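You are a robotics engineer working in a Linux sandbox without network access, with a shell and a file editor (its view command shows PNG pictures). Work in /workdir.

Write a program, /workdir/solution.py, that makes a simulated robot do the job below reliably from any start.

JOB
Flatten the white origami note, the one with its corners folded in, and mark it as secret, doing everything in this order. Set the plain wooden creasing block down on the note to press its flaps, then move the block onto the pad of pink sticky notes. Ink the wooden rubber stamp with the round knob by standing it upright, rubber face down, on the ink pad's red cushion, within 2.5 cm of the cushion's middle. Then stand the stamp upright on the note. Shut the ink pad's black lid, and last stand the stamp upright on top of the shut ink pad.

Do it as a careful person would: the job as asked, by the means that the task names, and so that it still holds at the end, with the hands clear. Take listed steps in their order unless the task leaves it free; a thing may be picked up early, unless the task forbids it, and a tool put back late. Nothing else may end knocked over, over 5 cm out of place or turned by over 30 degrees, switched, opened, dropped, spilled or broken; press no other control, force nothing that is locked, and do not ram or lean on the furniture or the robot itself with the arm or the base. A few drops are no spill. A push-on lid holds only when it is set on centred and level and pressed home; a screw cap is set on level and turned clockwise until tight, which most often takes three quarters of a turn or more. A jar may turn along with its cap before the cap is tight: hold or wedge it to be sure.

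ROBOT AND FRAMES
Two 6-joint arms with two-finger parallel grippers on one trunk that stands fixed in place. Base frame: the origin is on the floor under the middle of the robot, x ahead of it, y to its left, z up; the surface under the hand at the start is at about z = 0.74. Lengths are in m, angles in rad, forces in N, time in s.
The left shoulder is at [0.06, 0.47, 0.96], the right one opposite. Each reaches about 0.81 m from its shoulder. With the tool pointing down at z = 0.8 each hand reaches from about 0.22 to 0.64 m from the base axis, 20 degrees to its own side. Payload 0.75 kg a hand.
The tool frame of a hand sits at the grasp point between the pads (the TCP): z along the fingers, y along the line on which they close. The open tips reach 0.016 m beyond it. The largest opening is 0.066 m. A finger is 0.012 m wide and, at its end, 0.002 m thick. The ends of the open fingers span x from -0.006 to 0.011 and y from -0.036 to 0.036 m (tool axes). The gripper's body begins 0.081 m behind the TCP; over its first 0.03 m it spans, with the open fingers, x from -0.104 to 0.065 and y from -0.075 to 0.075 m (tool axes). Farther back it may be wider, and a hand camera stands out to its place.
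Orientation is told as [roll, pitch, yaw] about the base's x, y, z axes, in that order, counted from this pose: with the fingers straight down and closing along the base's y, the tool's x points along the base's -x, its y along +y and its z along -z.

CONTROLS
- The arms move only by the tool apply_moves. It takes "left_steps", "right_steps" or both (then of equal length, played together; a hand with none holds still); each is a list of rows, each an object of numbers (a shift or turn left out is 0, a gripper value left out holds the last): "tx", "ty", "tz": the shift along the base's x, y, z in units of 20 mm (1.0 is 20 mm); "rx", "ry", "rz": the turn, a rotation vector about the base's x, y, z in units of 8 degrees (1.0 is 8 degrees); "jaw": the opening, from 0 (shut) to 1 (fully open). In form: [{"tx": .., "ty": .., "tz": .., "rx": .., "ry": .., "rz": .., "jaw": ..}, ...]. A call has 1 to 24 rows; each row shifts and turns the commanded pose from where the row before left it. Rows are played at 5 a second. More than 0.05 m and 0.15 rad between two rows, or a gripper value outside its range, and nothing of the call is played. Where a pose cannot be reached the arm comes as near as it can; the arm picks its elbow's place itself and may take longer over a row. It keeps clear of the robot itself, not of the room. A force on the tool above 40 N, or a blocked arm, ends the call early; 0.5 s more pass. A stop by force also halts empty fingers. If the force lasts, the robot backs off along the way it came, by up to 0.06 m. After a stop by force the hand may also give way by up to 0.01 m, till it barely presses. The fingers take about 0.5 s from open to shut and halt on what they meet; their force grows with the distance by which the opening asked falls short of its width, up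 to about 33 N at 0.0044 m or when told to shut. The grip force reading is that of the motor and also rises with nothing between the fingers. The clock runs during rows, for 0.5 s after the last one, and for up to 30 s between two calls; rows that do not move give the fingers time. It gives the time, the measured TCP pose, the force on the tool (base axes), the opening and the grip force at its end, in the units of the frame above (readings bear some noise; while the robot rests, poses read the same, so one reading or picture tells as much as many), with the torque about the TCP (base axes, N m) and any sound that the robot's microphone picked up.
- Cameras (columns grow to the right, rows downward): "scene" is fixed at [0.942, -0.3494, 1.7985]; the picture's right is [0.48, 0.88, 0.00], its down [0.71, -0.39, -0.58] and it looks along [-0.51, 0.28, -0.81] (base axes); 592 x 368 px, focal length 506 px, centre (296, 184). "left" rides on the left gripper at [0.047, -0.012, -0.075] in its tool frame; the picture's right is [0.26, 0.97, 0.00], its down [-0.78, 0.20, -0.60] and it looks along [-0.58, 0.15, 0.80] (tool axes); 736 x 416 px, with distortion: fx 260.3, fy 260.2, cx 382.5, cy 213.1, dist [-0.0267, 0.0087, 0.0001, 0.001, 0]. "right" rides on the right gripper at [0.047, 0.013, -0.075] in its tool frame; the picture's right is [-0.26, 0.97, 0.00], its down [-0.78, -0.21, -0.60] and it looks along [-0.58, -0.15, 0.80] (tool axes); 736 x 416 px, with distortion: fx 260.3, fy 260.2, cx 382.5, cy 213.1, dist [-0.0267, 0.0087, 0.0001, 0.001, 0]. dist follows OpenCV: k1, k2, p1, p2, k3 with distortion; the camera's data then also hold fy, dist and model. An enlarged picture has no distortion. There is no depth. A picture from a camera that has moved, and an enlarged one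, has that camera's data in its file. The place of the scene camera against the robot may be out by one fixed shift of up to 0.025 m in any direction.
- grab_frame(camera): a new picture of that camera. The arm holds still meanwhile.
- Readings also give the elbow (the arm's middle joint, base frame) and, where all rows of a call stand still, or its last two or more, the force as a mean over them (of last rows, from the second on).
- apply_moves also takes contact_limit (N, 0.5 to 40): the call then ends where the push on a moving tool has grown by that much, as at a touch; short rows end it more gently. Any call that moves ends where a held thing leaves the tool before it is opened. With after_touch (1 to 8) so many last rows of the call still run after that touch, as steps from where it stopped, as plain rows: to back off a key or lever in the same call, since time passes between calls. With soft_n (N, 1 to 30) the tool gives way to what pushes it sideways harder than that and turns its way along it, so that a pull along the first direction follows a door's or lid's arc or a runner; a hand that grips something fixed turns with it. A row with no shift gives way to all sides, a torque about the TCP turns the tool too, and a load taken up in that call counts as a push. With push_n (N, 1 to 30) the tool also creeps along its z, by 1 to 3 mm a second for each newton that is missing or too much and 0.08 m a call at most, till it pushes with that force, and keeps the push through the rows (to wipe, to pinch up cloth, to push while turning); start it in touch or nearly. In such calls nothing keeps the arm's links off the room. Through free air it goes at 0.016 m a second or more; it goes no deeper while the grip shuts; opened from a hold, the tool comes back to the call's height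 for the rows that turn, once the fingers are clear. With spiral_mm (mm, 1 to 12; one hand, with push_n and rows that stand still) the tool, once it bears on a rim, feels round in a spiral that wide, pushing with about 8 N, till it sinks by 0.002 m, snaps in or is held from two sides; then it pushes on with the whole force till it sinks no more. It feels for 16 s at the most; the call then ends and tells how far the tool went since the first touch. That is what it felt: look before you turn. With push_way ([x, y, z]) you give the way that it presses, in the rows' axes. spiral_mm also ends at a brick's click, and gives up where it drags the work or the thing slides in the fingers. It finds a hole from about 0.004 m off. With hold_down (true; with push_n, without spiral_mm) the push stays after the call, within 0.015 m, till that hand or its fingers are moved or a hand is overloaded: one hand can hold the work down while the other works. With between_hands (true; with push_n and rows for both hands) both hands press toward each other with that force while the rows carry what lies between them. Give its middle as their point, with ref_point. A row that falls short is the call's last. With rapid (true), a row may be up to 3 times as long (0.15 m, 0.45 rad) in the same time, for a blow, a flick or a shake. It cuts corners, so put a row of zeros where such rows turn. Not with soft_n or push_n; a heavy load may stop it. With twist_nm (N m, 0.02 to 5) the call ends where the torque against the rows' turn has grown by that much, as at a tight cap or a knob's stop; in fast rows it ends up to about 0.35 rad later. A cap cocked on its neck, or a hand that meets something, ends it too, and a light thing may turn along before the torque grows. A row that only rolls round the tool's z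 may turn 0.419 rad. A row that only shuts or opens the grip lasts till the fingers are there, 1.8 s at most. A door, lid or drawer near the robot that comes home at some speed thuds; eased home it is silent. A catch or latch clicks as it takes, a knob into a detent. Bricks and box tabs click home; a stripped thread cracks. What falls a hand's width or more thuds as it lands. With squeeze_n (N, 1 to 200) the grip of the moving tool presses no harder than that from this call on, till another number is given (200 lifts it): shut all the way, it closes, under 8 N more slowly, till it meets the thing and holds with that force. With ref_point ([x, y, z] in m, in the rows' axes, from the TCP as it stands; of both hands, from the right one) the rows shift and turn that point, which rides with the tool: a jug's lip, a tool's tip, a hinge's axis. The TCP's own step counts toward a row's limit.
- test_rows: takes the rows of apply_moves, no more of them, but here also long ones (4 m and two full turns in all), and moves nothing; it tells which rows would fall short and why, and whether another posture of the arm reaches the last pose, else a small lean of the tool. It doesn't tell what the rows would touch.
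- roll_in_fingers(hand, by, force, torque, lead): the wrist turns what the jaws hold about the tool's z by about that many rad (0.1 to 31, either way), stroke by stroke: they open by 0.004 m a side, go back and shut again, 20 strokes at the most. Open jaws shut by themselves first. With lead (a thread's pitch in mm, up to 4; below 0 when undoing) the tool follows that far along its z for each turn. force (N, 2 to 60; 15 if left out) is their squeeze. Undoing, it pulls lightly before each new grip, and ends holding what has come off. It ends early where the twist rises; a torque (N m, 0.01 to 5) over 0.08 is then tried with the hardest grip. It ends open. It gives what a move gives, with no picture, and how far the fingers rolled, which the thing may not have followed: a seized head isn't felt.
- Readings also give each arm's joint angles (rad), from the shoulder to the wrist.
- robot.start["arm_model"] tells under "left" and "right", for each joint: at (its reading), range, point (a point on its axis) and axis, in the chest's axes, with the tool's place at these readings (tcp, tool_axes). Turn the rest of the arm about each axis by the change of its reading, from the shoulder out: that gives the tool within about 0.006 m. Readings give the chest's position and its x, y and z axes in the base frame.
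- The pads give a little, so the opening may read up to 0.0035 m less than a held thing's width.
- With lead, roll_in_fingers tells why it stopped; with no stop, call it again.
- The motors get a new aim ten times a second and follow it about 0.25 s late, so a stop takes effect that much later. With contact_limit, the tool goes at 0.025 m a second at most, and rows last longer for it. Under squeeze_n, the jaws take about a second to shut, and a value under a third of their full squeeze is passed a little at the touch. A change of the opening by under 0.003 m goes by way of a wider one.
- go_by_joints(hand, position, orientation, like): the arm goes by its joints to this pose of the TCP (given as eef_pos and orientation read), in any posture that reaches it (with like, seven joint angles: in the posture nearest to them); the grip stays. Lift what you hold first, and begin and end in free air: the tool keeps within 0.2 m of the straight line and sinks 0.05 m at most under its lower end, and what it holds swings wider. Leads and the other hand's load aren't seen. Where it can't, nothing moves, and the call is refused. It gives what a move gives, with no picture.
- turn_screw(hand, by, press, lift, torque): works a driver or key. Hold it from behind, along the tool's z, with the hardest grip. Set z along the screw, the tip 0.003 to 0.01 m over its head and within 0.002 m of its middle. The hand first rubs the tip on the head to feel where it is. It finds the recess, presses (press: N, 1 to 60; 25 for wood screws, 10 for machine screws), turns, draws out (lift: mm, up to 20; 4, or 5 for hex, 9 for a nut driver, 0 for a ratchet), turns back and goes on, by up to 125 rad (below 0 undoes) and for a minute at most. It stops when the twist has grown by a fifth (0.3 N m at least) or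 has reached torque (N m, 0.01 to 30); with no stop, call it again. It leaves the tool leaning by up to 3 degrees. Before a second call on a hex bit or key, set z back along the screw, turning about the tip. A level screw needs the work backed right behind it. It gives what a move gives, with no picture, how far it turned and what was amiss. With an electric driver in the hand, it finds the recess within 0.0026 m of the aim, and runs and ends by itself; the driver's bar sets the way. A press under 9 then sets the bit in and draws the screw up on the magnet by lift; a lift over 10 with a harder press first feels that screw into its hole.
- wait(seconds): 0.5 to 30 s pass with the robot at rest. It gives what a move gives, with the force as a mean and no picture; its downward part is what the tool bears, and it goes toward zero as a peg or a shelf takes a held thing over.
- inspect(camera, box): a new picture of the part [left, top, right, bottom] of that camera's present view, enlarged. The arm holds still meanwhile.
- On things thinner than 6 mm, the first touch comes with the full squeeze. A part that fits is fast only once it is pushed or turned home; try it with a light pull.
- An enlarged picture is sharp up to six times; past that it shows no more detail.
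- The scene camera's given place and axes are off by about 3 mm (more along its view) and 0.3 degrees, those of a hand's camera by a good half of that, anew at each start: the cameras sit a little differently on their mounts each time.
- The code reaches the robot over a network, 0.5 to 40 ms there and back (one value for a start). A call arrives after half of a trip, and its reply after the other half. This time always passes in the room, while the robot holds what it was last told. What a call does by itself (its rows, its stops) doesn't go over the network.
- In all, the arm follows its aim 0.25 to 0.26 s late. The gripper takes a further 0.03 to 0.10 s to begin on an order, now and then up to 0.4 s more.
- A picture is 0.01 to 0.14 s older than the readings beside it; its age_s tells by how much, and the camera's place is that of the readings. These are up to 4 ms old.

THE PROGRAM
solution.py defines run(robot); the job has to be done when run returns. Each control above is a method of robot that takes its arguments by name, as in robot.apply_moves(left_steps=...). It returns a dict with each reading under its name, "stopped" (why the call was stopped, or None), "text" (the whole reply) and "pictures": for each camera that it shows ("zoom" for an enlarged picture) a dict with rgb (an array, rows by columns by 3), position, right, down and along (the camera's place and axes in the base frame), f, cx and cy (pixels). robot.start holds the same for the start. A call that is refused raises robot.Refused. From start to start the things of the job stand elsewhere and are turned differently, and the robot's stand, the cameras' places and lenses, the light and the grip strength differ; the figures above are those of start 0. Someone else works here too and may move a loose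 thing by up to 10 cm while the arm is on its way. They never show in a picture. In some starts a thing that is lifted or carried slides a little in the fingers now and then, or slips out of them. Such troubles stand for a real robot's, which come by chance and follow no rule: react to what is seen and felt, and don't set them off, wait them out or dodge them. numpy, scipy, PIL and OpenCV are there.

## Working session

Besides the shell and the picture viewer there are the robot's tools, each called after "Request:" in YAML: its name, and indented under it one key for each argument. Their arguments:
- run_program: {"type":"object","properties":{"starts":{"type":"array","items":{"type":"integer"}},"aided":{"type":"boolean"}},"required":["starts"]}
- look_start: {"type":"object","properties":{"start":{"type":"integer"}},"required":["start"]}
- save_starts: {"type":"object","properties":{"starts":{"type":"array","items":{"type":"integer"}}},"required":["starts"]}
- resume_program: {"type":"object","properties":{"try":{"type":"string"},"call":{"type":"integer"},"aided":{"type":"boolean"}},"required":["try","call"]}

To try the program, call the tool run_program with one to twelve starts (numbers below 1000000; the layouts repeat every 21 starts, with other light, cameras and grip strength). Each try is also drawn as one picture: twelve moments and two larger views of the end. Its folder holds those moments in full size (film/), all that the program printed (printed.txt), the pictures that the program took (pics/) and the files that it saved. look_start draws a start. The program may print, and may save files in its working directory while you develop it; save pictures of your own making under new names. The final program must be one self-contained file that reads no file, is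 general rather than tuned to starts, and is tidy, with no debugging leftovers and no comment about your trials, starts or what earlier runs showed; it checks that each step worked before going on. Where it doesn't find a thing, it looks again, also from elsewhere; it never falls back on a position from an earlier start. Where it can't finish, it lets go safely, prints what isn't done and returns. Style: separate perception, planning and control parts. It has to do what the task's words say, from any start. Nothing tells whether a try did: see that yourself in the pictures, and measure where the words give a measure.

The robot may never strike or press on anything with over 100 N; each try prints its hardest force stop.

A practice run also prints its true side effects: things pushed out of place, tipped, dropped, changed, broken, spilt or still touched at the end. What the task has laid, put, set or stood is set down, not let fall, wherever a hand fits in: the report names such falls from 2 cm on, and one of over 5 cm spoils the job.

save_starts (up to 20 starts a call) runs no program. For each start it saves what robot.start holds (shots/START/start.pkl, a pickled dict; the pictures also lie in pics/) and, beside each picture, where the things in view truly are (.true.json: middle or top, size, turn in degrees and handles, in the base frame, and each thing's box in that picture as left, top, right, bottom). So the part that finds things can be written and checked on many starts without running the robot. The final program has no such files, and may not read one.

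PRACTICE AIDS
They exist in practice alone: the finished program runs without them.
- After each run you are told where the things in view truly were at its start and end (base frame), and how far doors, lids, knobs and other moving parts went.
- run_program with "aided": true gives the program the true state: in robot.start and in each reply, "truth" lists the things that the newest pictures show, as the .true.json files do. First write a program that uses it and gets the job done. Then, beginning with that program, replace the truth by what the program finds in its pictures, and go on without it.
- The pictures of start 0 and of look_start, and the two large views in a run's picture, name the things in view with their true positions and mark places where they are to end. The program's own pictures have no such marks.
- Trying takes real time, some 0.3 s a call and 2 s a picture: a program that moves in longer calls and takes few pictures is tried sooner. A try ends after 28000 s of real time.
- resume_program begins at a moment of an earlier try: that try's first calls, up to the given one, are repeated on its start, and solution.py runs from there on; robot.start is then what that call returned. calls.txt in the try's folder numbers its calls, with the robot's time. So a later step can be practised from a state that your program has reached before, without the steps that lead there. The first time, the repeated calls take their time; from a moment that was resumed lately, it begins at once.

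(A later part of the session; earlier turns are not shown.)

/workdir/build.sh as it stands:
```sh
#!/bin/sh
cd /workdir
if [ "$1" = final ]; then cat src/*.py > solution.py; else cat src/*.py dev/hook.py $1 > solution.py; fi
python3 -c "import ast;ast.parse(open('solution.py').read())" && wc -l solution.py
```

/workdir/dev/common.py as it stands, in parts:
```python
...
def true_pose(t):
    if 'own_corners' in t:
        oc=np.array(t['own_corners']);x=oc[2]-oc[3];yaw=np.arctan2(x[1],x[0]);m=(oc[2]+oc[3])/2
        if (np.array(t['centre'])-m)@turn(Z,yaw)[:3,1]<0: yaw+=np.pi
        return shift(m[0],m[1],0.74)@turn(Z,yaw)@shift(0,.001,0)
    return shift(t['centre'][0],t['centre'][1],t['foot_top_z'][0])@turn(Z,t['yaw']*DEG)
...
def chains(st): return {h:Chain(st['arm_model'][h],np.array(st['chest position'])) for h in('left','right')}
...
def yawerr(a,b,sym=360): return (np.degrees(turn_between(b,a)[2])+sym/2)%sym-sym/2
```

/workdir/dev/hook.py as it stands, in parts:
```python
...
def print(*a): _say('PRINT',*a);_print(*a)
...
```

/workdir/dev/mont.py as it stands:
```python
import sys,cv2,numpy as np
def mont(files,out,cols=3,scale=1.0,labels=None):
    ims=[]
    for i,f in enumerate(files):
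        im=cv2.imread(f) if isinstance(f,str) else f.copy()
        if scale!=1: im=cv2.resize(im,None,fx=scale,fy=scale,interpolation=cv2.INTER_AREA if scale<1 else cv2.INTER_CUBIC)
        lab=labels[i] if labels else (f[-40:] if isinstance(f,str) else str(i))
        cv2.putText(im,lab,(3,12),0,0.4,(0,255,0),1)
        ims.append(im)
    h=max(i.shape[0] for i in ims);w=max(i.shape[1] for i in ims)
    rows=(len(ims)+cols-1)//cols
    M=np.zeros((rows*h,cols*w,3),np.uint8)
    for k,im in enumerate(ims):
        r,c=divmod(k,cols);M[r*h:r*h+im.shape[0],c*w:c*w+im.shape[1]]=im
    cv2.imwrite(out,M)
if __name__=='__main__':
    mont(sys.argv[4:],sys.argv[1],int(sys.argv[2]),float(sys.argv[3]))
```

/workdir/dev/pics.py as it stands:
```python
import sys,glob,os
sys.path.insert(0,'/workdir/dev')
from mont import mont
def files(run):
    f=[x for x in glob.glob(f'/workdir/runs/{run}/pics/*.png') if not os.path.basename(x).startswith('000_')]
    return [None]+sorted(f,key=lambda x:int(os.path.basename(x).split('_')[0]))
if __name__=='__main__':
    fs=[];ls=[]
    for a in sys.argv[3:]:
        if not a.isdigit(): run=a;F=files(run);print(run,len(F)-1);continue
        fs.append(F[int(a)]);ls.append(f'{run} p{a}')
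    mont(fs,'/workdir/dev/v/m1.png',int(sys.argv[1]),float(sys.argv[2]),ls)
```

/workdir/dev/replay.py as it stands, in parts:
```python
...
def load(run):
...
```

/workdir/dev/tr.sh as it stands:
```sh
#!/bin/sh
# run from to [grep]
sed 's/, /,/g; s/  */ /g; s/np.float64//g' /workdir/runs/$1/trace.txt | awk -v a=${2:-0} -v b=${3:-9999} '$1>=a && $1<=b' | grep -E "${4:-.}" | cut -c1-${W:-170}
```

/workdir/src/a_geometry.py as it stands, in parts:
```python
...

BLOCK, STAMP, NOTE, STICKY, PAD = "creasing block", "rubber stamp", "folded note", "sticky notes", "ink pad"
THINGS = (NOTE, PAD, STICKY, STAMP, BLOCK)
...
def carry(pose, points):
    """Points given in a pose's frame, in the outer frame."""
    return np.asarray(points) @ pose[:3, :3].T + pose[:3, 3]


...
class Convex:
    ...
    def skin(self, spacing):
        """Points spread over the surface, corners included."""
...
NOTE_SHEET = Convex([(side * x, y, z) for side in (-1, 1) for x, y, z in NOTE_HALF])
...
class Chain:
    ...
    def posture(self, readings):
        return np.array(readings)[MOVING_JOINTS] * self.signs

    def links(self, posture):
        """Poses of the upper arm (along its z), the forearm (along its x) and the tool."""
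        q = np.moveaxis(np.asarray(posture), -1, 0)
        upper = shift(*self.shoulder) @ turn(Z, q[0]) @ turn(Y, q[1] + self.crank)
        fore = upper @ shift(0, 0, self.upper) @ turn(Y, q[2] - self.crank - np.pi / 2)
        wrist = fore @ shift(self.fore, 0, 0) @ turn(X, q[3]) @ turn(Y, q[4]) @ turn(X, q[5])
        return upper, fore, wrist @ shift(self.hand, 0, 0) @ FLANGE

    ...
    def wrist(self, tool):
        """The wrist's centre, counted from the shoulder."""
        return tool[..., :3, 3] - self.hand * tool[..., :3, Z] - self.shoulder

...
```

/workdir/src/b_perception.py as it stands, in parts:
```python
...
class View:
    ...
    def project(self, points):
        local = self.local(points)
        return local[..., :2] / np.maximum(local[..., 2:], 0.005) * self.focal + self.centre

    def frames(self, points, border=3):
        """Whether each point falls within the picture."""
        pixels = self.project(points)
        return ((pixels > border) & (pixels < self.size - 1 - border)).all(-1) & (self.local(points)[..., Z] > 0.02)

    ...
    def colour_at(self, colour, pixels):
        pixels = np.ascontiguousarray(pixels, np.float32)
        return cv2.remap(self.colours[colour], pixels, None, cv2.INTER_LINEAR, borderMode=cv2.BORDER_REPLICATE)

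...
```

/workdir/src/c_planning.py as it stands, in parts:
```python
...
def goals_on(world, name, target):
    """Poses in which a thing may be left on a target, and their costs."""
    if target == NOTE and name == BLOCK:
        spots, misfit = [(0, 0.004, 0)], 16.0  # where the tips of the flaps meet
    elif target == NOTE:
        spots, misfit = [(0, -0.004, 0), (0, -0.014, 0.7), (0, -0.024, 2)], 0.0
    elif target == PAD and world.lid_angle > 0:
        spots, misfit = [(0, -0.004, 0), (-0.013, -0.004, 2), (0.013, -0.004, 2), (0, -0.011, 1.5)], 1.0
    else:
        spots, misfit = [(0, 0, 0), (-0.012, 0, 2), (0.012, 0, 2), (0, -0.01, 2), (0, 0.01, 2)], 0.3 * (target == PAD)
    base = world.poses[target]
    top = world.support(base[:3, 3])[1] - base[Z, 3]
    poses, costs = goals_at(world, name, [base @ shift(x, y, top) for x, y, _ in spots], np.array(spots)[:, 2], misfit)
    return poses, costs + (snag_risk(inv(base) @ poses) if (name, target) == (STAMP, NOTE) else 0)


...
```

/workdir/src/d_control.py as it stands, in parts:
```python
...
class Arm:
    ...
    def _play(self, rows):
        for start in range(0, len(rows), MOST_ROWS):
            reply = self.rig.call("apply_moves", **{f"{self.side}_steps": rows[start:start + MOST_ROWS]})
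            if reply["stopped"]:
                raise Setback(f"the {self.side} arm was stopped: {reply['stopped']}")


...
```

```bash
cd /workdir; for r in 011_start0 011_start3 011_start6; do dev/tr.sh $r 0 999 'MOVED|PLAN|EVENT|borne|LETGO|PRINT' | sed 's/ c[0-9]* / /; s/apply_moves//; s/rubber //; s/folded //; s/creasing //' | cut -c1-75; echo; done
```

```text
 30.5 p13 PLAN block -> note right cost 0.6 tilt 20 side 0 
 71.1 p20 LETGO true underside [(4.3,2)]
 78.5 p24 PLAN block -> sticky notes right cost 1.5 tilt 30 side -1 
 115.2 p30 borne at [-0.7,2.1,0.3]
 121.6 p35 PLAN stamp -> ink pad right cost 2.6 tilt 41 side -12 
 149.5 p43 borne at [0.9,0.3,-4.7]
 155.9 p48 PLAN stamp -> note left cost 2.6 tilt 32 side 12 
 177.6 p57 LETGO true underside [(4.1,1)]
 180.3 p57 MOVED note [-1.5,1.5] 
 184.8 p61 PLAN stamp -> ink pad left cost 2.7 tilt 30 side 0 
 206.7 p69 borne at [-1.4,-1.1,-2.9]
 213.2 p73 PRINT Trying again,as the stamp has left no mark.
 213.2 p74 PLAN stamp -> note left cost 2.7 tilt 30 side 0 
 229.7 p83 LETGO true underside [(3.8,1)]
 232.1 p83 MOVED note [1.5,-2.5] 
 236.5 p87 PLAN stamp -> ink pad right cost 2.8 tilt 41 side -12 
 254.1 p90 MOVED note [-22.5,9.6] 
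 272.6 p95 borne at [-1.7,1.3,-4.5]
 279.0 p99 PRINT Trying again,as the stamp has left no mark.
 279.0 p105 PLAN stamp -> note left cost 2.0 tilt 23 side 12 
 302.7 p114 LETGO true underside [(4.4,2)]
 305.1 p114 MOVED note [-2.0,1.5] 
 325.7 p121 EVENT [('heard','thud')] None
 327.4 p121 borne at [2.4,-2.2,-0.6]
 330.7 p125 PLAN stamp -> ink pad left cost 0.4 tilt 30 side 0 
 358.3 p137 borne at [0.7,1.0,-4.4]

 51.7 p25 PLAN block -> note right cost 0.5 tilt 30 side 0 
 76.0 p32 LETGO true underside [(3.3,3)]
 82.7 p37 PLAN block -> sticky notes left cost 8.6 tilt 40 side -1 
 137.2 p43 borne at [1.3,-0.8,2.4]
 151.1 p54 PLAN stamp -> ink pad right cost 3.6 tilt 40 side 0 
 177.6 p62 borne at [1.9,0.4,-1.4]
 184.6 p67 PLAN stamp -> note right cost 1.9 tilt 40 side 0 
 205.8 p74 LETGO true underside [(8.6,0)]
 207.9 p74 MOVED note [-2.5,0.5] 
 212.0 p78 PLAN stamp -> ink pad left cost 1.9 tilt 30 side 0 
 232.4 p81 MOVED note [-4.0,1.5] 
 243.3 p86 borne at [1.7,-1.7,0.1]
 250.0 p88 PRINT Trying again,as the stamp has left no mark.
 250.0 p94 PLAN stamp -> note left cost 2.3 tilt 23 side 12 
 267.6 p103 EVENT [] stopped in row 3 (left hand): the force on the tool pa
 267.6 p103 PRINT Trying again,as the left arm was stopped: stopped in row 
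 268.9 p103 MOVED note [5.0,11.0] 
 268.9 p103 EVENT [] stopped in row 4 (left hand): the force on the tool pa
 268.9 p103 PRINT Trying again,as the left arm was stopped: stopped in row 
 272.2 p103 MOVED note [89.1,57.4] 
 272.2 p103 MOVED sticky notes [0.0,2.0,0.0] 
 272.2 p103 MOVED ink pad [36.0,41.0,0.0] 
 279.5 p103 borne at [3.1,-1.4,-4.4]
 284.7 p114 PLAN stamp -> note right cost 1.4 tilt 50 side 0 
 316.3 p123 LETGO true underside [(9.6,3)]
 324.0 p127 PLAN stamp -> ink pad left cost 1.0 tilt 30 side 0 
 351.9 p135 borne at [1.2,-0.8,0.7]
 359.2 p137 PRINT Trying again,as the stamp has left no mark.
 359.2 p138 PLAN stamp -> note left cost 1.5 tilt 30 side 0 
 372.6 p147 LETGO true underside [(7.7,2)]
 378.5 p151 PLAN stamp -> ink pad left cost 1.0 tilt 30 side 0 
 396.8 p159 borne at [-2.5,-2.9,0.6]
 403.1 p161 PRINT Trying again,as the stamp has left no mark.
 403.1 p162 PLAN stamp -> note left cost 1.4 tilt 30 side 0 
 412.4 p165 MOVED ink pad [-3.0,1.0,0.0] 
 417.8 p171 LETGO true underside [(4.6,2)]
 424.3 p175 PLAN stamp -> ink pad left cost 1.0 tilt 30 side 0 
 444.3 p183 borne at [1.8,-1.0,-0.7]
 450.8 p187 PRINT Trying again,as the stamp has left no mark.
 450.8 p188 PLAN stamp -> note left cost 1.5 tilt 30 side 0 
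 460.4 p191 MOVED ink pad [-2.0,0.0,0.0] 
 467.0 p197 LETGO true underside [(3.3,2)]
 473.8 p201 PLAN stamp -> ink pad left cost 1.0 tilt 30 side 0 
 484.7 p204 MOVED note [-9.0,-3.0] 
 496.7 p209 borne at [2.1,-0.5,0.6]
 503.2 p211 PRINT Trying again,as the stamp has left no mark.
 503.2 p215 PLAN stamp -> note left cost 1.5 tilt 30 side 0 
 519.8 p224 LETGO true underside [(3.7,4)]
 539.0 p229 EVENT [('heard','thud')] None
 542.5 p229 borne at [4.8,-4.1,4.3]
 545.8 p233 PLAN stamp -> ink pad left cost 0.4 tilt 30 side 0 
 569.4 p246 borne at [2.3,-0.9,1.5]

 31.5 p16 PLAN block -> note right cost 8.4 tilt 31 side -10 
 92.5 p23 LETGO true underside [(6.4,4)]
 99.4 p27 PLAN block -> sticky notes left cost 0.7 tilt 20 side 0 
 133.2 p33 borne at [0.1,-1.1,-1.9]
 139.7 p38 PLAN stamp -> ink pad left cost 3.3 tilt 40 side 0 
 165.8 p46 borne at [1.2,1.4,-0.4]
 171.9 p53 PLAN stamp -> note left cost 1.6 tilt 40 side 0 
 195.0 p60 LETGO true underside [(1.9,2)]
 197.1 p60 MOVED note [-2.5,-0.5] 
 201.5 p64 PLAN stamp -> ink pad left cost 2.6 tilt 41 side -12 
 226.1 p72 borne at [1.8,-1.2,-0.1]
 232.4 p74 PRINT Trying again,as the stamp has left no mark.
 232.4 p80 PLAN stamp -> note left cost 3.6 tilt 41 side -12 
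 252.8 p89 LETGO true underside [(1.5,2)]
 273.3 p98 EVENT [('heard','thud')] None
 275.8 p98 borne at [-2.7,-1.1,1.3]
 279.1 p102 PLAN stamp -> ink pad left cost 1.4 tilt 40 side 0 
 290.5 p105 MOVED note [2.5,-0.5] 
 303.1 p110 borne at [4.4,-0.5,1.3]
```

View /workdir/runs/011_start0/film.png

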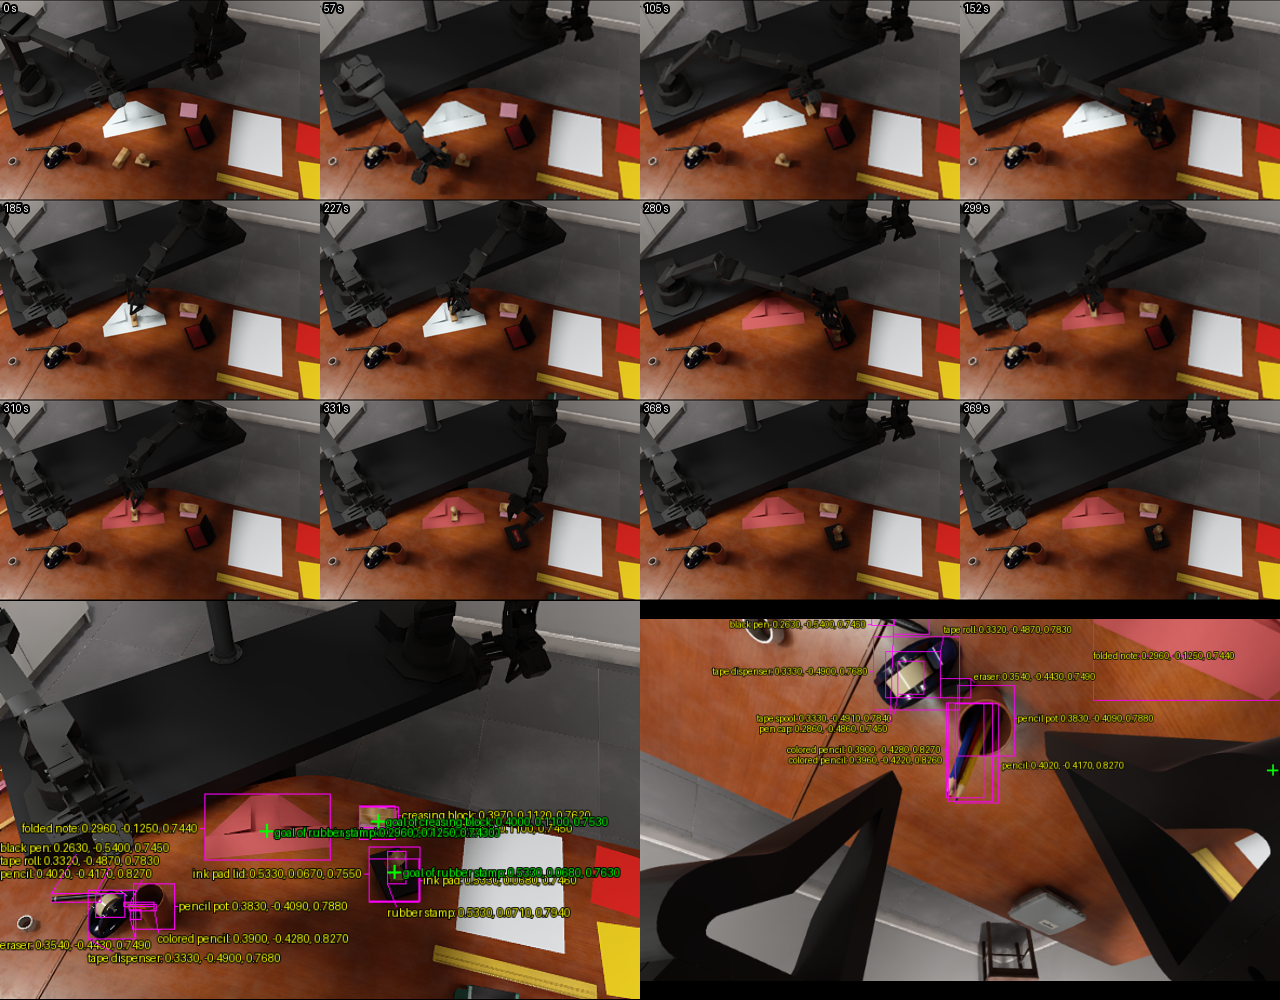

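```bash
cd /workdir/dev; cat > mark.py <<'E'
from replay import *
for run in sys.argv[1:]:
    D,shots,view=load(run);F=pics.files(run);print(run);last=None;clock=0;red=False
    for e in D['log']:
        if e['kind']=='call': clock=e['reply']['clock']
        if e['kind']!='shot' or NOTE not in e['truth'] or STAMP not in e['truth']: continue
        T=e['truth'];n=true_pose(T[NOTE]);rel=carry(inv(n),T[STAMP]['centre'])
        if norm(rel[:2])>0.1: continue
        V=view(dict(id=e['id'],pose=e['read_pose'],parts=[]));sp=carry(n,NOTE_SHEET.skin(0.02)*.8);sp=sp[V.frames(sp)]
        if len(sp)<5: continue
        c=[V.colour_at(k,V.project(sp)[None]).mean() for k in('white','inked')]
        row=('RED' if c[1]>c[0] else 'white',np.round(rel*1000).tolist(),T[STAMP]['tilt'],round(yawerr(true_pose(T[STAMP]),n,180)),[int(round(x[2]*1000-740)) for x in T[NOTE]['own_corners']])
        if row!=last and (rel[2]<0.045 or (last and row[0]!=last[0])): print(' ',clock,e['id'],e['camera'],*row)
        last=row
E
python3 mark.py 011_start0 011_start3 011_start6 009_start6; python3 - <<'E'
import json
for t in json.load(open('/workdir/shots/0/pics/000_scene.true.json'))['things']:
    if t['name'] in('folded note','rubber stamp'): print(t)
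E
```

```text
011_start0
{'name': 'folded note', 'centre': [0.319, -0.135, 0.744], 'corners': [[0.343, -0.285, 0.741], [0.413, -0.015, 0.741], [0.36, -0.001, 0.74], [0.213, -0.141, 0.741]], 'top_z': 0.761, 'own_corners': [[0.331, -0.103, 0.761], [0.314, -0.169, 0.76], [0.292, -0.272, 0.752], [0.362, -0.002, 0.751]], 'lies_open': 0.58, 'box': [190, 186, 308, 254]}
{'name': 'rubber stamp', 'centre': [0.525, -0.189, 0.777], 'size': [0.06, 0.03, 0.074], 'yaw': -135.0, 'tilt': 0, 'foot_top_z': [0.74, 0.814], 'box': [250, 282, 279, 309]}Traceback (most recent call last):
  File "/workdir/dev/mark.py", line 5, in <module>
    if e['kind']=='call': clock=e['reply']['clock']
                                ~~~~~~~~~~^^^^^^^^^
KeyError: 'clock'
```

```bash
cd /workdir; dev/tr.sh 011_start3 258 280 | cut -c1-150
```

```text
 258.4 c200 p96 mv l by [0.7,0.2,-33.8] miss [0.8,0.3,1.3] 0.2 z 70.1 F [1.7,-3.0,6.2] op 55.6
 258.4 c201 p97 track (97,'left') stamp 0.82 (s0.76 f0.56 v0.99) err [4.2,1.3,-1.2] yaw -7 lean 0/0 
 259.6 c202 p97 mv l by [-1.3,-1.3,-1.7] miss [0.3,0.4,0.7] 0.3 z 69.2 F [-13.0,10.5,2.7] op 55.6
 262.3 c203 p97 mv l by [-0.3,-0.4,28.3] miss [-0.8,1.0,-4.3] 0.5 z 93.2 F [-1.8,2.1,-9.4] op 23.3 before
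 262.3 c204 p98 find_in_hand (98,'left') stamp 0.84 (s0.78 f0.75 v0.76) err [2.2,-2.2,0.1] yaw -1 lean 6/0 d [0.4,0.1,-1.9] [-1.3,-4.3,-7.2] 
 266.2 c205 p98 mv l by [-166.3,-186.6,-1.2] miss [-0.5,-0.8,1.6] 0.3 z 93.6 F [-12.8,33.3,-1.0] op 23.3
 266.2 c206 p99 find_in_hand (99,'left') stamp 1.06 (s0.99 f0.94 v0.80) err [6.0,6.2,-0.1] yaw 0 lean 7/6 d [0.3,0.2,1.7] [-0.8,6.9,1.1] 
 266.2 c208 p101 track (101,'left') note 0.25 (s0.51 f0.61 v0.21) err [9.6,3.9,-0.5] yaw 11 lean 0/None UNSURE
 266.2 c210 p103 track (103,'sceneZ') note 1.02 (s0.95 f0.91 v0.73) err [1.3,5.0,0.0] yaw 0 lean 0/None 
 266.2 c210 p103 track (101,'left') note 0.25 (s0.51 f0.61 v0.21) err [9.6,4.1,-0.3] yaw 11 lean 0/None UNSURE
 267.6 c211 p103 EVENT [] stopped in row 3 (left hand): the force on the tool passed its limit at 40 N (the readings are from after the stop); the com
 267.6 c211 p103 PRINT Trying again,as the left arm was stopped: stopped in row 3 (left hand): the force on the tool passed its limit at 40 N (the rea
 268.9 c212 p103 MOVED folded note [5.0,11.0] apply_moves
 268.9 c212 p103 EVENT [] stopped in row 4 (left hand): the force on the tool passed its limit at 40 N (the readings are from after the stop); the com
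 268.9 c212 p103 PRINT Trying again,as the left arm was stopped: stopped in row 4 (left hand): the force on the tool passed its limit at 40 N (the rea
 272.2 c213 p103 MOVED folded note [89.1,57.4] apply_moves
 272.2 c213 p103 MOVED sticky notes [0.0,2.0,0.0] apply_moves
 272.2 c213 p103 MOVED ink pad [36.0,41.0,0.0] apply_moves
 272.2 c213 p103 mv l by [161.3,171.6,20.4] miss [-5.5,3.6,-27.8] 2.1 z 65.9 F [19.4,-17.8,-7.3] op 23.3
 273.3 c214 p103 mv l by [5.5,-3.6,11.5] miss [0.6,-0.2,-2.4] 0.5 z 75.1 F [2.1,-2.9,-8.1] op 23.3
 274.2 c215 p103 mv l by [0.0,-0.0,-6.0] miss [1.2,-0.3,4.0] 0.7 z 73.1 F [-0.5,-1.7,5.0] op 23.3
 275.1 c216 p103 mv l by [0.0,-0.0,-3.0] miss [-0.9,0.5,-1.2] 0.4 z 68.9 F [-3.8,4.2,4.5] op 23.3
 276.1 c217 p103 mv l by [0.0,-0.0,-3.0] miss [0.8,-0.7,1.8] 0.3 z 67.7 F [2.8,-3.1,5.7] op 23.3
 277.0 c218 p103 mv l by [0.0,-0.0,-3.0] miss [0.6,0.8,0.4] 0.0 z 65.1 F [2.8,-2.3,6.5] op 23.3
 277.9 c219 p103 mv l by [0.0,-0.0,-3.0] miss [0.3,-0.7,2.3] 0.3 z 64.4 F [-0.3,-0.2,8.4] op 23.3
 278.8 c220 p103 mv l by [0.0,-0.0,-3.0] miss [0.3,-0.6,2.5] 0.4 z 63.9 F [6.1,-5.6,9.2] op 23.3
 279.5 c221 p103 borne at [3.1,-1.4,-4.4]
```

```bash
cd /workdir/dev; sed -i "s/clock=e\['reply'\]\['clock'\]/clock=e['reply'].get('clock',clock)/" mark.py; python3 mark.py 011_start0 011_start3 011_start6 009_start6; cat > force.py <<'E'
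from common import *
rows=[]
for f in sorted(glob.glob('/workdir/runs/0*/log.pkl')):
    try: D=pickle.load(open(f,'rb'));C=chains(D['start'])
    except Exception: continue
    R=[]
    for e in D['log']:
        if e.get('kind')=='call' and e['control']=='apply_moves':
            h='left' if 'left_steps' in e['args'] else 'right';r=e['reply'];c=C[h];q=c.posture(r[h+'_joint angles']);u,fo,t=c.links(q)
            F=np.array(r[h+'_contact_force']);w=c.wrist(t);ax=u[:3,1]
            M=np.array(r[h+'_moment'])
            ts=(np.cross(t[:3,3]-c.shoulder,F)+M)@ax;te=(np.cross(t[:3,3]-fo[:3,3],F)+M)@ax
            R.append((h=='left',norm(w)/(c.upper+c.fore),norm(F),ts,te))
    R=np.array(R);rows.append(R)
    print(f.split('/')[-2],*[f"| {'RL'[k]} maxF {R[m,2].max():.0f} at {R[m][R[m,2].argmax(),1]:.2f} maxstr {R[m,1].max():.2f} ts {np.percentile(R[m,3],[2,98])} te {np.percentile(R[m,4],[2,98])}" for k in(0,1) for m in [R[:,0]==k] if m.sum()>15])
R=np.vstack(rows)
for lo in np.arange(.4,1,.04):
    m=(R[:,1]>lo)&(R[:,1]<lo+.04)
    if m.any(): print(f'{lo:.2f}',m.sum(),np.percentile(R[m,2],[50,90,100]),np.percentile(R[m,3],[1,99]),np.percentile(R[m,4],[1,99]))
print(c.upper,c.fore,c.hand)
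E
python3 force.py
```

```text
011_start0
  184.8 58 left white [2.0, -7.0, 37.0] 0 89 [21, 20, 6, 6]
  236.5 84 left white [1.0, -9.0, 37.0] 0 -88 [21, 20, 6, 6]
  254.1 91 right RED [1.0, -32.0, 80.0] 1 -84 [21, 20, 12, 11]
  309.5 115 left RED [5.0, -3.0, 37.0] 0 89 [21, 20, 6, 5]
011_start3
  212.0 75 right white [5.0, -15.0, 38.0] 0 89 [21, 20, 7, 6]
  284.7 104 scene white [36.0, -90.0, 15.0] 89 57 [21, 20, 11, 11]
  324.0 124 right white [1.0, -7.0, 37.0] 0 -89 [21, 20, 6, 6]
  378.5 148 left white [2.0, -1.0, 37.0] 0 89 [21, 20, 6, 5]
  424.3 172 left white [1.0, -1.0, 37.0] 0 -89 [21, 20, 6, 5]
  473.8 198 left white [5.0, -2.0, 37.0] 0 90 [21, 20, 6, 5]
  484.7 205 left RED [3.0, -12.0, 78.0] 1 -90 [21, 20, 11, 11]
  526.0 225 left RED [5.0, -2.0, 37.0] 0 -90 [21, 20, 6, 5]
011_start6
  201.5 61 left white [1.0, -5.0, 37.0] 0 -90 [21, 20, 6, 6]
  210.3 68 left RED [0.0, -4.0, 70.0] 4 89 [21, 20, 11, 11]
  259.0 90 left RED [4.0, -7.0, 37.0] 0 89 [21, 20, 6, 5]
009_start6
  213.7 59 left RED [-22.0, 23.0, 37.0] 0 -83 [21, 33, 4, 4]Traceback (most recent call last):
  File "/workdir/dev/force.py", line 15, in <module>
    print(f.split('/')[-2],*[f"| {'RL'[k]} maxF {R[m,2].max():.0f} at {R[m][R[m,2].argmax(),1]:.2f} maxstr {R[m,1].max():.2f} ts {np.percentile(R[m,3],[2,98])} te {np.percentile(R[m,4],[2,98])}" for k in(0,1) for m in [R[:,0]==k] if m.sum()>15])
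                                                                                                                                                                                                                           ~^^^^^
IndexError: too many indices for array: array is 1-dimensional, but 2 were indexed
```

```bash
cd /workdir/dev; sed -i "s/    R=np.array(R);rows/    if not R: continue\n    R=np.array(R);rows/" force.py; python3 force.py; cd ..; sed -i 's/\[(0, -0.004, 0), (0, -0.014, 0.7), (0, -0.024, 2)\]/[(0, 0.012, 0)]/' src/c_planning.py; ./build.sh
```

```text
005_start0 | R maxF 35 at 0.96 maxstr 0.96 ts [-5.41  5.45] te [-5.02  6.16]
005_start5 | R maxF 33 at 0.95 maxstr 0.96 ts [-3.56  4.97] te [-5.37  6.63] | L maxF 35 at 0.96 maxstr 0.97 ts [-3.74  5.8 ] te [-5.03  5.71]
006_start0 | R maxF 22 at 0.84 maxstr 0.90 ts [-4.62  4.16] te [-4.68  5.36]
006_start3 | R maxF 23 at 0.89 maxstr 0.89 ts [-5.18  3.16] te [-4.86  6.64]
006_start4 | R maxF 25 at 0.90 maxstr 0.90 ts [-4.44  4.31] te [-5.35  6.77]
007_start2 | R maxF 24 at 0.89 maxstr 0.89 ts [-5.22  4.59] te [-3.75  5.16] | L maxF 34 at 0.93 maxstr 0.94 ts [-3.    6.01] te [-4.97  5.63]
008_start0 | R maxF 32 at 0.95 maxstr 0.96 ts [-3.6  4.6] te [-6.22  6.45]
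008_start3 | R maxF 24 at 0.89 maxstr 0.89 ts [-2.6   3.19] te [-4.77  6.63] | L maxF 31 at 0.91 maxstr 0.94 ts [-1.11  5.87] te [-5.39  7.13]
008_start6 | R maxF 29 at 0.91 maxstr 0.92 ts [-4.04  3.07] te [-5.91  6.63] | L maxF 34 at 0.96 maxstr 0.98 ts [-4.77  5.31] te [-5.11  5.68]
009_start6 | R maxF 29 at 0.91 maxstr 0.92 ts [-2.1   3.21] te [-5.9   6.72] | L maxF 30 at 0.96 maxstr 0.96 ts [-4.64  5.64] te [-4.52  5.98]
010_start4 | R maxF 24 at 0.89 maxstr 0.89 ts [-5.76  4.63] te [-5.46  6.29]
010_start7 | R maxF 25 at 0.89 maxstr 0.90 ts [-5.44  3.93] te [-5.39  5.64]
011_start0 | R maxF 31 at 0.94 maxstr 0.96 ts [-3.93  5.31] te [-5.74  5.8 ] | L maxF 34 at 0.96 maxstr 0.98 ts [-3.49  5.12] te [-5.28  6.16]
011_start3 | R maxF 30 at 0.94 maxstr 0.94 ts [-3.9  5.9] te [-5.31  6.71] | L maxF 36 at 0.98 maxstr 0.99 ts [-5.55  6.26] te [-5.88  7.1 ]
011_start6 | R maxF 29 at 0.91 maxstr 0.92 ts [-2.25  3.47] te [-6.05  6.65] | L maxF 34 at 0.96 maxstr 0.97 ts [-3.55  5.51] te [-4.69  5.63]
0.52 6 [ 6.94  9.91 10.98] [-3.19 -0.29] [-3.7  -0.37]
0.56 134 [ 7.49 14.71 20.  ] [-5.37  4.65] [-4.17  4.01]
0.60 116 [13.49 15.36 19.2 ] [-3.27  3.48] [-5.34  5.25]
0.64 92 [ 9.88 16.65 18.76] [-5.21  4.1 ] [-4.97  5.59]
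0.68 126 [13.11 17.64 21.17] [-5.47  4.62] [-5.44  5.57]
0.72 130 [ 7.56 14.25 20.83] [-5.74  4.53] [-5.35  4.9 ]
0.76 137 [ 8.49 16.82 24.08] [-5.74  4.65] [-5.4   5.91]
0.80 117 [11.28 20.25 24.71] [-5.84  4.59] [-5.4   6.19]
0.84 189 [10.69 22.85 28.92] [-6.26  5.74] [-5.53  6.8 ]
0.88 421 [14.77 25.63 30.6 ] [-5.39  6.25] [-6.19  7.1 ]
0.92 352 [15.98 28.86 35.  ] [-4.5   6.15] [-6.26  6.63]
0.96 56 [15.5  32.7  36.26] [-5.32  6.01] [-5.63  7.47]
0.30591688413685175 0.2999480955098732 0.19971827657978625
1751 solution.py
```

Request:
run_program:
  starts: [0,4]
  aided: true

```text
start 0: the program ran to its end; ended at 425 s after 379 calls; force stops 0; side effects: none; picture: runs/012_start0/film.png
truly, at the start (base frame, m): creasing block middle [0.469, -0.259, 0.752], turned 123.0 degrees; folded note middle [0.319, -0.135, 0.744], its own corners [[0.331, -0.103, 0.761], [0.314, -0.169, 0.76], [0.292, -0.272, 0.752], [0.362, -0.002, 0.751]], 58% lying open; sticky notes middle [0.4, 0.11, 0.745], turned 53.0 degrees; rubber stamp middle [0.525, -0.189, 0.777], turned -135.0 degrees; ink pad middle [0.53, 0.068, 0.746], turned -11.0 degrees; ink pad lid middle [0.54, 0.117, 0.784], turned to 100.1 degrees (shut 0.0, open 178.0); pencil middle [0.402, -0.417, 0.827], turned -134.0 degrees; colored pencil middle [0.396, -0.422, 0.826], turned -135.0 degrees; colored pencil middle [0.39, -0.428, 0.827], turned -136.0 degrees; pencil pot middle [0.383, -0.409, 0.788], turned -135.0 degrees; eraser middle [0.354, -0.443, 0.749], turned -79.0 degrees; tape spool middle [0.333, -0.491, 0.784], turned -65.0 degrees; tape roll middle [0.332, -0.487, 0.783], turned -65.0 degrees; tape dispenser middle [0.333, -0.49, 0.768], turned -65.0 degrees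; pen cap middle [0.286, -0.486, 0.745], turned 157.0 degrees; letter sheet middle [0.668, 0.287, 0.74], its own corners [[0.637, 0.46, 0.74], [0.492, 0.3, 0.74], [0.7, 0.113, 0.74], [0.844, 0.273, 0.74]], 100% lying open
truly, at the end (base frame, m): creasing block middle [0.401, 0.111, 0.762], turned 53.0 degrees; folded note middle [0.286, -0.127, 0.744], its own corners [[0.301, -0.095, 0.761], [0.28, -0.161, 0.76], [0.252, -0.262, 0.751], [0.337, 0.004, 0.751]], 59% lying open; sticky notes middle [0.4, 0.11, 0.745], turned 53.0 degrees; rubber stamp middle [0.538, 0.066, 0.794], turned -10.0 degrees; ink pad middle [0.537, 0.066, 0.746], turned -10.0 degrees; ink pad lid middle [0.537, 0.065, 0.755], turned to -0.0 degrees (shut 0.0, open 178.0); colored pencil middle [0.39, -0.428, 0.827], turned -136.0 degrees; colored pencil middle [0.396, -0.422, 0.826], turned -135.0 degrees; pencil middle [0.402, -0.417, 0.827], turned -134.0 degrees; pencil pot middle [0.383, -0.409, 0.788], turned -135.0 degrees; tape spool middle [0.333, -0.491, 0.784], turned -65.0 degrees; tape roll middle [0.332, -0.487, 0.783], turned -65.0 degrees; eraser middle [0.354, -0.443, 0.749], turned -79.0 degrees; tape dispenser middle [0.333, -0.49, 0.768], turned -65.0 degrees; pen cap middle [0.286, -0.486, 0.745], turned 157.0 degrees; black pen middle [0.263, -0.54, 0.745], turned 157.0 degrees
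truly, parts that move: ink pad lid turns from 0 (shut) to 178 (open) degrees: 100.1 at the start, -0 to 100.5 on the way, -0 at the end; crayon case lid turns from 0 (shut) to 115 (open) degrees: -0 at the start, -0 to -0 on the way, -0 at the end; hole punch lever turns from 0 (shut) to 27 (open) degrees: -0 at the start, -0 to -0 on the way, -0 at the end
Trying again, as the stamp has left no mark.
Trying again, as the stamp has left no mark.
Trying again, as the stamp has left no mark.

start 4: the program ran to its end; ended at 125 s after 41 calls; force stops 0; side effects: none; picture: runs/012_start4/film.png
truly, at the start (base frame, m): creasing block middle [0.495, -0.304, 0.752], turned 77.0 degrees; folded note middle [0.283, -0.1, 0.744], its own corners [[0.296, -0.067, 0.761], [0.279, -0.134, 0.76], [0.257, -0.237, 0.752], [0.327, 0.033, 0.751]], 58% lying open; sticky notes middle [0.25, 0.095, 0.745], turned 8.0 degrees; rubber stamp middle [0.478, -0.222, 0.777], turned -135.0 degrees; ink pad middle [0.432, 0.074, 0.746], turned -102.0 degrees; ink pad lid middle [0.481, 0.064, 0.784], turned to 100.1 degrees (shut 0.0, open 178.0); pencil middle [0.367, -0.381, 0.827], turned -134.0 degrees; colored pencil middle [0.361, -0.387, 0.826], turned -135.0 degrees; colored pencil middle [0.355, -0.393, 0.827], turned -136.0 degrees; pencil pot middle [0.348, -0.374, 0.788], turned -135.0 degrees; tape spool middle [0.298, -0.455, 0.784], turned -65.0 degrees; tape roll middle [0.296, -0.451, 0.783], turned -65.0 degrees; tape dispenser middle [0.297, -0.455, 0.768], turned -65.0 degrees; black pen middle [0.228, -0.504, 0.745], turned 157.0 degrees
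truly, at the end (base frame, m): creasing block middle [0.495, -0.304, 0.752], turned 77.0 degrees; folded note middle [0.283, -0.1, 0.744], its own corners [[0.296, -0.067, 0.761], [0.279, -0.134, 0.76], [0.257, -0.237, 0.752], [0.327, 0.033, 0.751]], 58% lying open; sticky notes middle [0.25, 0.095, 0.745], turned 8.0 degrees; rubber stamp middle [0.478, -0.222, 0.777], turned -135.0 degrees; ink pad middle [0.432, 0.074, 0.746], turned -102.0 degrees; ink pad lid middle [0.481, 0.064, 0.784], turned to 100.1 degrees (shut 0.0, open 178.0); colored pencil middle [0.355, -0.393, 0.827], turned -136.0 degrees; colored pencil middle [0.361, -0.387, 0.826], turned -135.0 degrees; pencil middle [0.367, -0.381, 0.827], turned -134.0 degrees; pencil pot middle [0.348, -0.374, 0.788], turned -135.0 degrees; tape spool middle [0.298, -0.455, 0.784], turned -65.0 degrees; tape roll middle [0.296, -0.451, 0.783], turned -65.0 degrees; tape dispenser middle [0.297, -0.455, 0.768], turned -65.0 degrees; eraser middle [0.319, -0.407, 0.749], turned -79.0 degrees; pen cap middle [0.251, -0.45, 0.745], turned 157.0 degrees; black pen middle [0.228, -0.504, 0.745], turned 157.0 degrees
truly, parts that move: ink pad lid turns from 0 (shut) to 178 (open) degrees: 100.1 at the start, 100.1 to 100.1 on the way, 100.1 at the end; crayon case lid turns from 0 (shut) to 115 (open) degrees: -0 at the start, -0 to -0 on the way, -0 at the end
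Trying again, as no hand can take the creasing block to the folded note.
Trying again, as no hand can take the creasing block to the folded note.
Trying again, as no hand can take the creasing block to the folded note.
Trying again, as no hand can take the creasing block to the folded note.
Trying again, as no hand can take the creasing block to the folded note.
Trying again, as no hand can take the creasing block to the folded note.
Trying again, as no hand can take the creasing block to the folded note.
Trying again, as no hand can take the creasing block to the folded note.
Stopped, as too many attempts went wrong. Not done: set the block on the note; move the block on to the sticky notes; ink the stamp; stand the stamp on the note; shut the ink pad; stand the stamp on the shut ink pad; check that all has stayed in place.
```

```bash
cd /workdir; dev/tr.sh 012_start4 | grep -v ' mv ' | head -22 | cut -c1-260; dev/tr.sh 012_start0 0 999 'MOVED|EVENT|LETGO'; cd dev; python3 mark.py 012_start0; sed 's/  */ /g' ../runs/012_start4/trace.txt | grep CAL
```

```text
 5.5 c4 p2 search_at (2,'sceneZ') note 0.93 (s0.84 f0.89 v0.99) err [1.9,-3.9,-0.0] yaw -0 lean 0/None 
 5.5 c5 p3 search_at (3,'sceneZ') k pad 1.03 (s0.94 f0.86 v0.99) err [2.1,-4.8,0.0] yaw 0 lean 0/0 
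 5.5 c6 p4 search_at (4,'sceneZ') notes 0.91 (s0.83 f0.84 v0.99) err [3.2,-6.6,-0.0] yaw -0 lean 0/0 
 5.5 c7 p5 search_at (5,'sceneZ') stamp 0.98 (s0.91 f0.63 v0.99) err [0.8,-6.0,-0.0] yaw 0 lean 0/0 
 5.5 c7 p5 search_at (5,'sceneZ') stamp 0.62 (s0.56 f0.59 v0.99) err [-5.6,-36.9,34.7] yaw 86 lean 110/0 T UNSURE
 5.5 c8 p6 search_at (6,'sceneZ') block 0.87 (s0.81 f0.65 v0.91) err [0.9,-5.6,-0.0] yaw 1 lean 0/0 
 5.5 c8 p6 search_at (6,'sceneZ') block 0.77 (s0.71 f0.67 v0.99) err [-10.3,2.4,17.0] yaw 125 lean 90/0 T 
 5.5 c9 p7 search_at (7,'sceneZ') block 0.87 (s0.81 f0.64 v0.91) err [1.0,-5.7,-0.0] yaw 1 lean 0/0 
 5.5 c9 p7 search_at (7,'sceneZ') block 0.79 (s0.72 f0.67 v0.99) err [-10.2,2.8,17.0] yaw 125 lean 90/0 T 
 5.5 c10 p8 search_at (8,'sceneZ') block 0.89 (s0.82 f0.70 v0.99) err [223.3,413.8,0.0] yaw -31 lean 0/0 
 5.5 c10 p8 search_at (8,'sceneZ') block 0.94 (s0.87 f0.72 v0.99) err [215.9,420.9,24.0] yaw -0 lean 180/0 T 
 5.5 c11 p9 search_at (9,'sceneZ') block 0.61 (s0.56 f0.41 v0.99) err [-188.3,-190.6,-0.0] yaw 141 lean 0/0 UNSURE
 5.5 c11 p9 search_at (9,'sceneZ') block 0.60 (s0.56 f0.41 v0.99) err [-186.5,-189.6,24.0] yaw -0 lean 180/0 T UNSURE
 35.5 c24 p15 CAL {'left': (0.7827607592886894),'right': (0.8381053623341556)} {'left': [-1.5,-0.5,0.7,0.6,-2.2,-2.1],'right': [-1.2,-0.0,0.9,1.7,0.9,-1.4]} [-4.3,3.8,-3.
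 35.5 c24 p15 POT [-8.0,-1.0]
 35.5 c26 p17 PRINT Trying again,as no hand can take the creasing block to the folded note.
 35.5 c28 p19 PRINT Trying again,as no hand can take the creasing block to the folded note.
 35.5 c30 p21 PRINT Trying again,as no hand can take the creasing block to the folded note.
 35.5 c32 p23 PRINT Trying again,as no hand can take the creasing block to the folded note.
 35.5 c34 p25 PRINT Trying again,as no hand can take the creasing block to the folded note.
 35.5 c36 p27 PRINT Trying again,as no hand can take the creasing block to the folded note.
 35.5 c38 p29 PRINT Trying again,as no hand can take the creasing block to the folded note.
 70.8 c44 p23 LETGO true underside [(2.6,2)]
 183.5 c139 p62 LETGO true underside [(9.3,1)]
 249.0 c197 p87 LETGO true underside [(5.2,0)]
 251.3 c198 p87 MOVED folded note [-2.0,0.5] apply_moves
 266.2 c214 p94 MOVED folded note [1.5,2.0] apply_moves
 304.4 c252 p109 LETGO true underside [(3.5,1)]
 306.8 c253 p109 MOVED folded note [-2.0,1.0] apply_moves
 321.2 c268 p116 MOVED folded note [-28.0,3.5] apply_moves
 358.3 c308 p134 LETGO true underside [(3.6,5)]
 360.6 c309 p134 MOVED folded note [-2.0,-0.5] apply_moves
 380.5 c329 p143 EVENT [('heard','thud')] None
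012_start0
  190.1 63 right white [-0.0, 12.0, 37.0] 0 90 [21, 20, 5, 4]
  255.8 88 left white [1.0, 10.0, 37.0] 0 -89 [21, 20, 5, 4]
  311.2 110 left white [1.0, 10.0, 37.0] 0 90 [21, 20, 5, 5]
  321.2 117 left RED [4.0, -20.0, 84.0] 1 -88 [21, 20, 11, 11]
  364.9 135 left RED [8.0, 11.0, 37.0] 0 88 [21, 20, 5, 4]
 35.5 c24 p15 CAL {'left': np.float64(0.7827607592886894), 'right': np.float64(0.8381053623341556)} {'left': [-1.5, -0.5, 0.7, 0.6, -2.2, -2.1], 'right': [-1.2, -0.0, 0.9, 1.7, 0.9, -1.4]} [-4.3, 3.8, -3.7, 2.2, 7.6, 4.1] 8s ['err [-3.3, -0.5, -0.0] yaw -1 lean 0/None', 'err [-0.7, -2.4, 0.0] yaw 0 lean 0/0', 'err [-0.2, -1.8, -0.0] yaw -1 lean 0/0', 'err [-4.4, -4.0, -0.0] yaw -0 lean 0/0', 'err [221.0, 414.7, 0.0] yaw -31 lean 0/0']
```

```bash
cd /workdir/dev; python3 replay.py 2 1 012_start4 6 8 9 1
```

```text
(no output)
```

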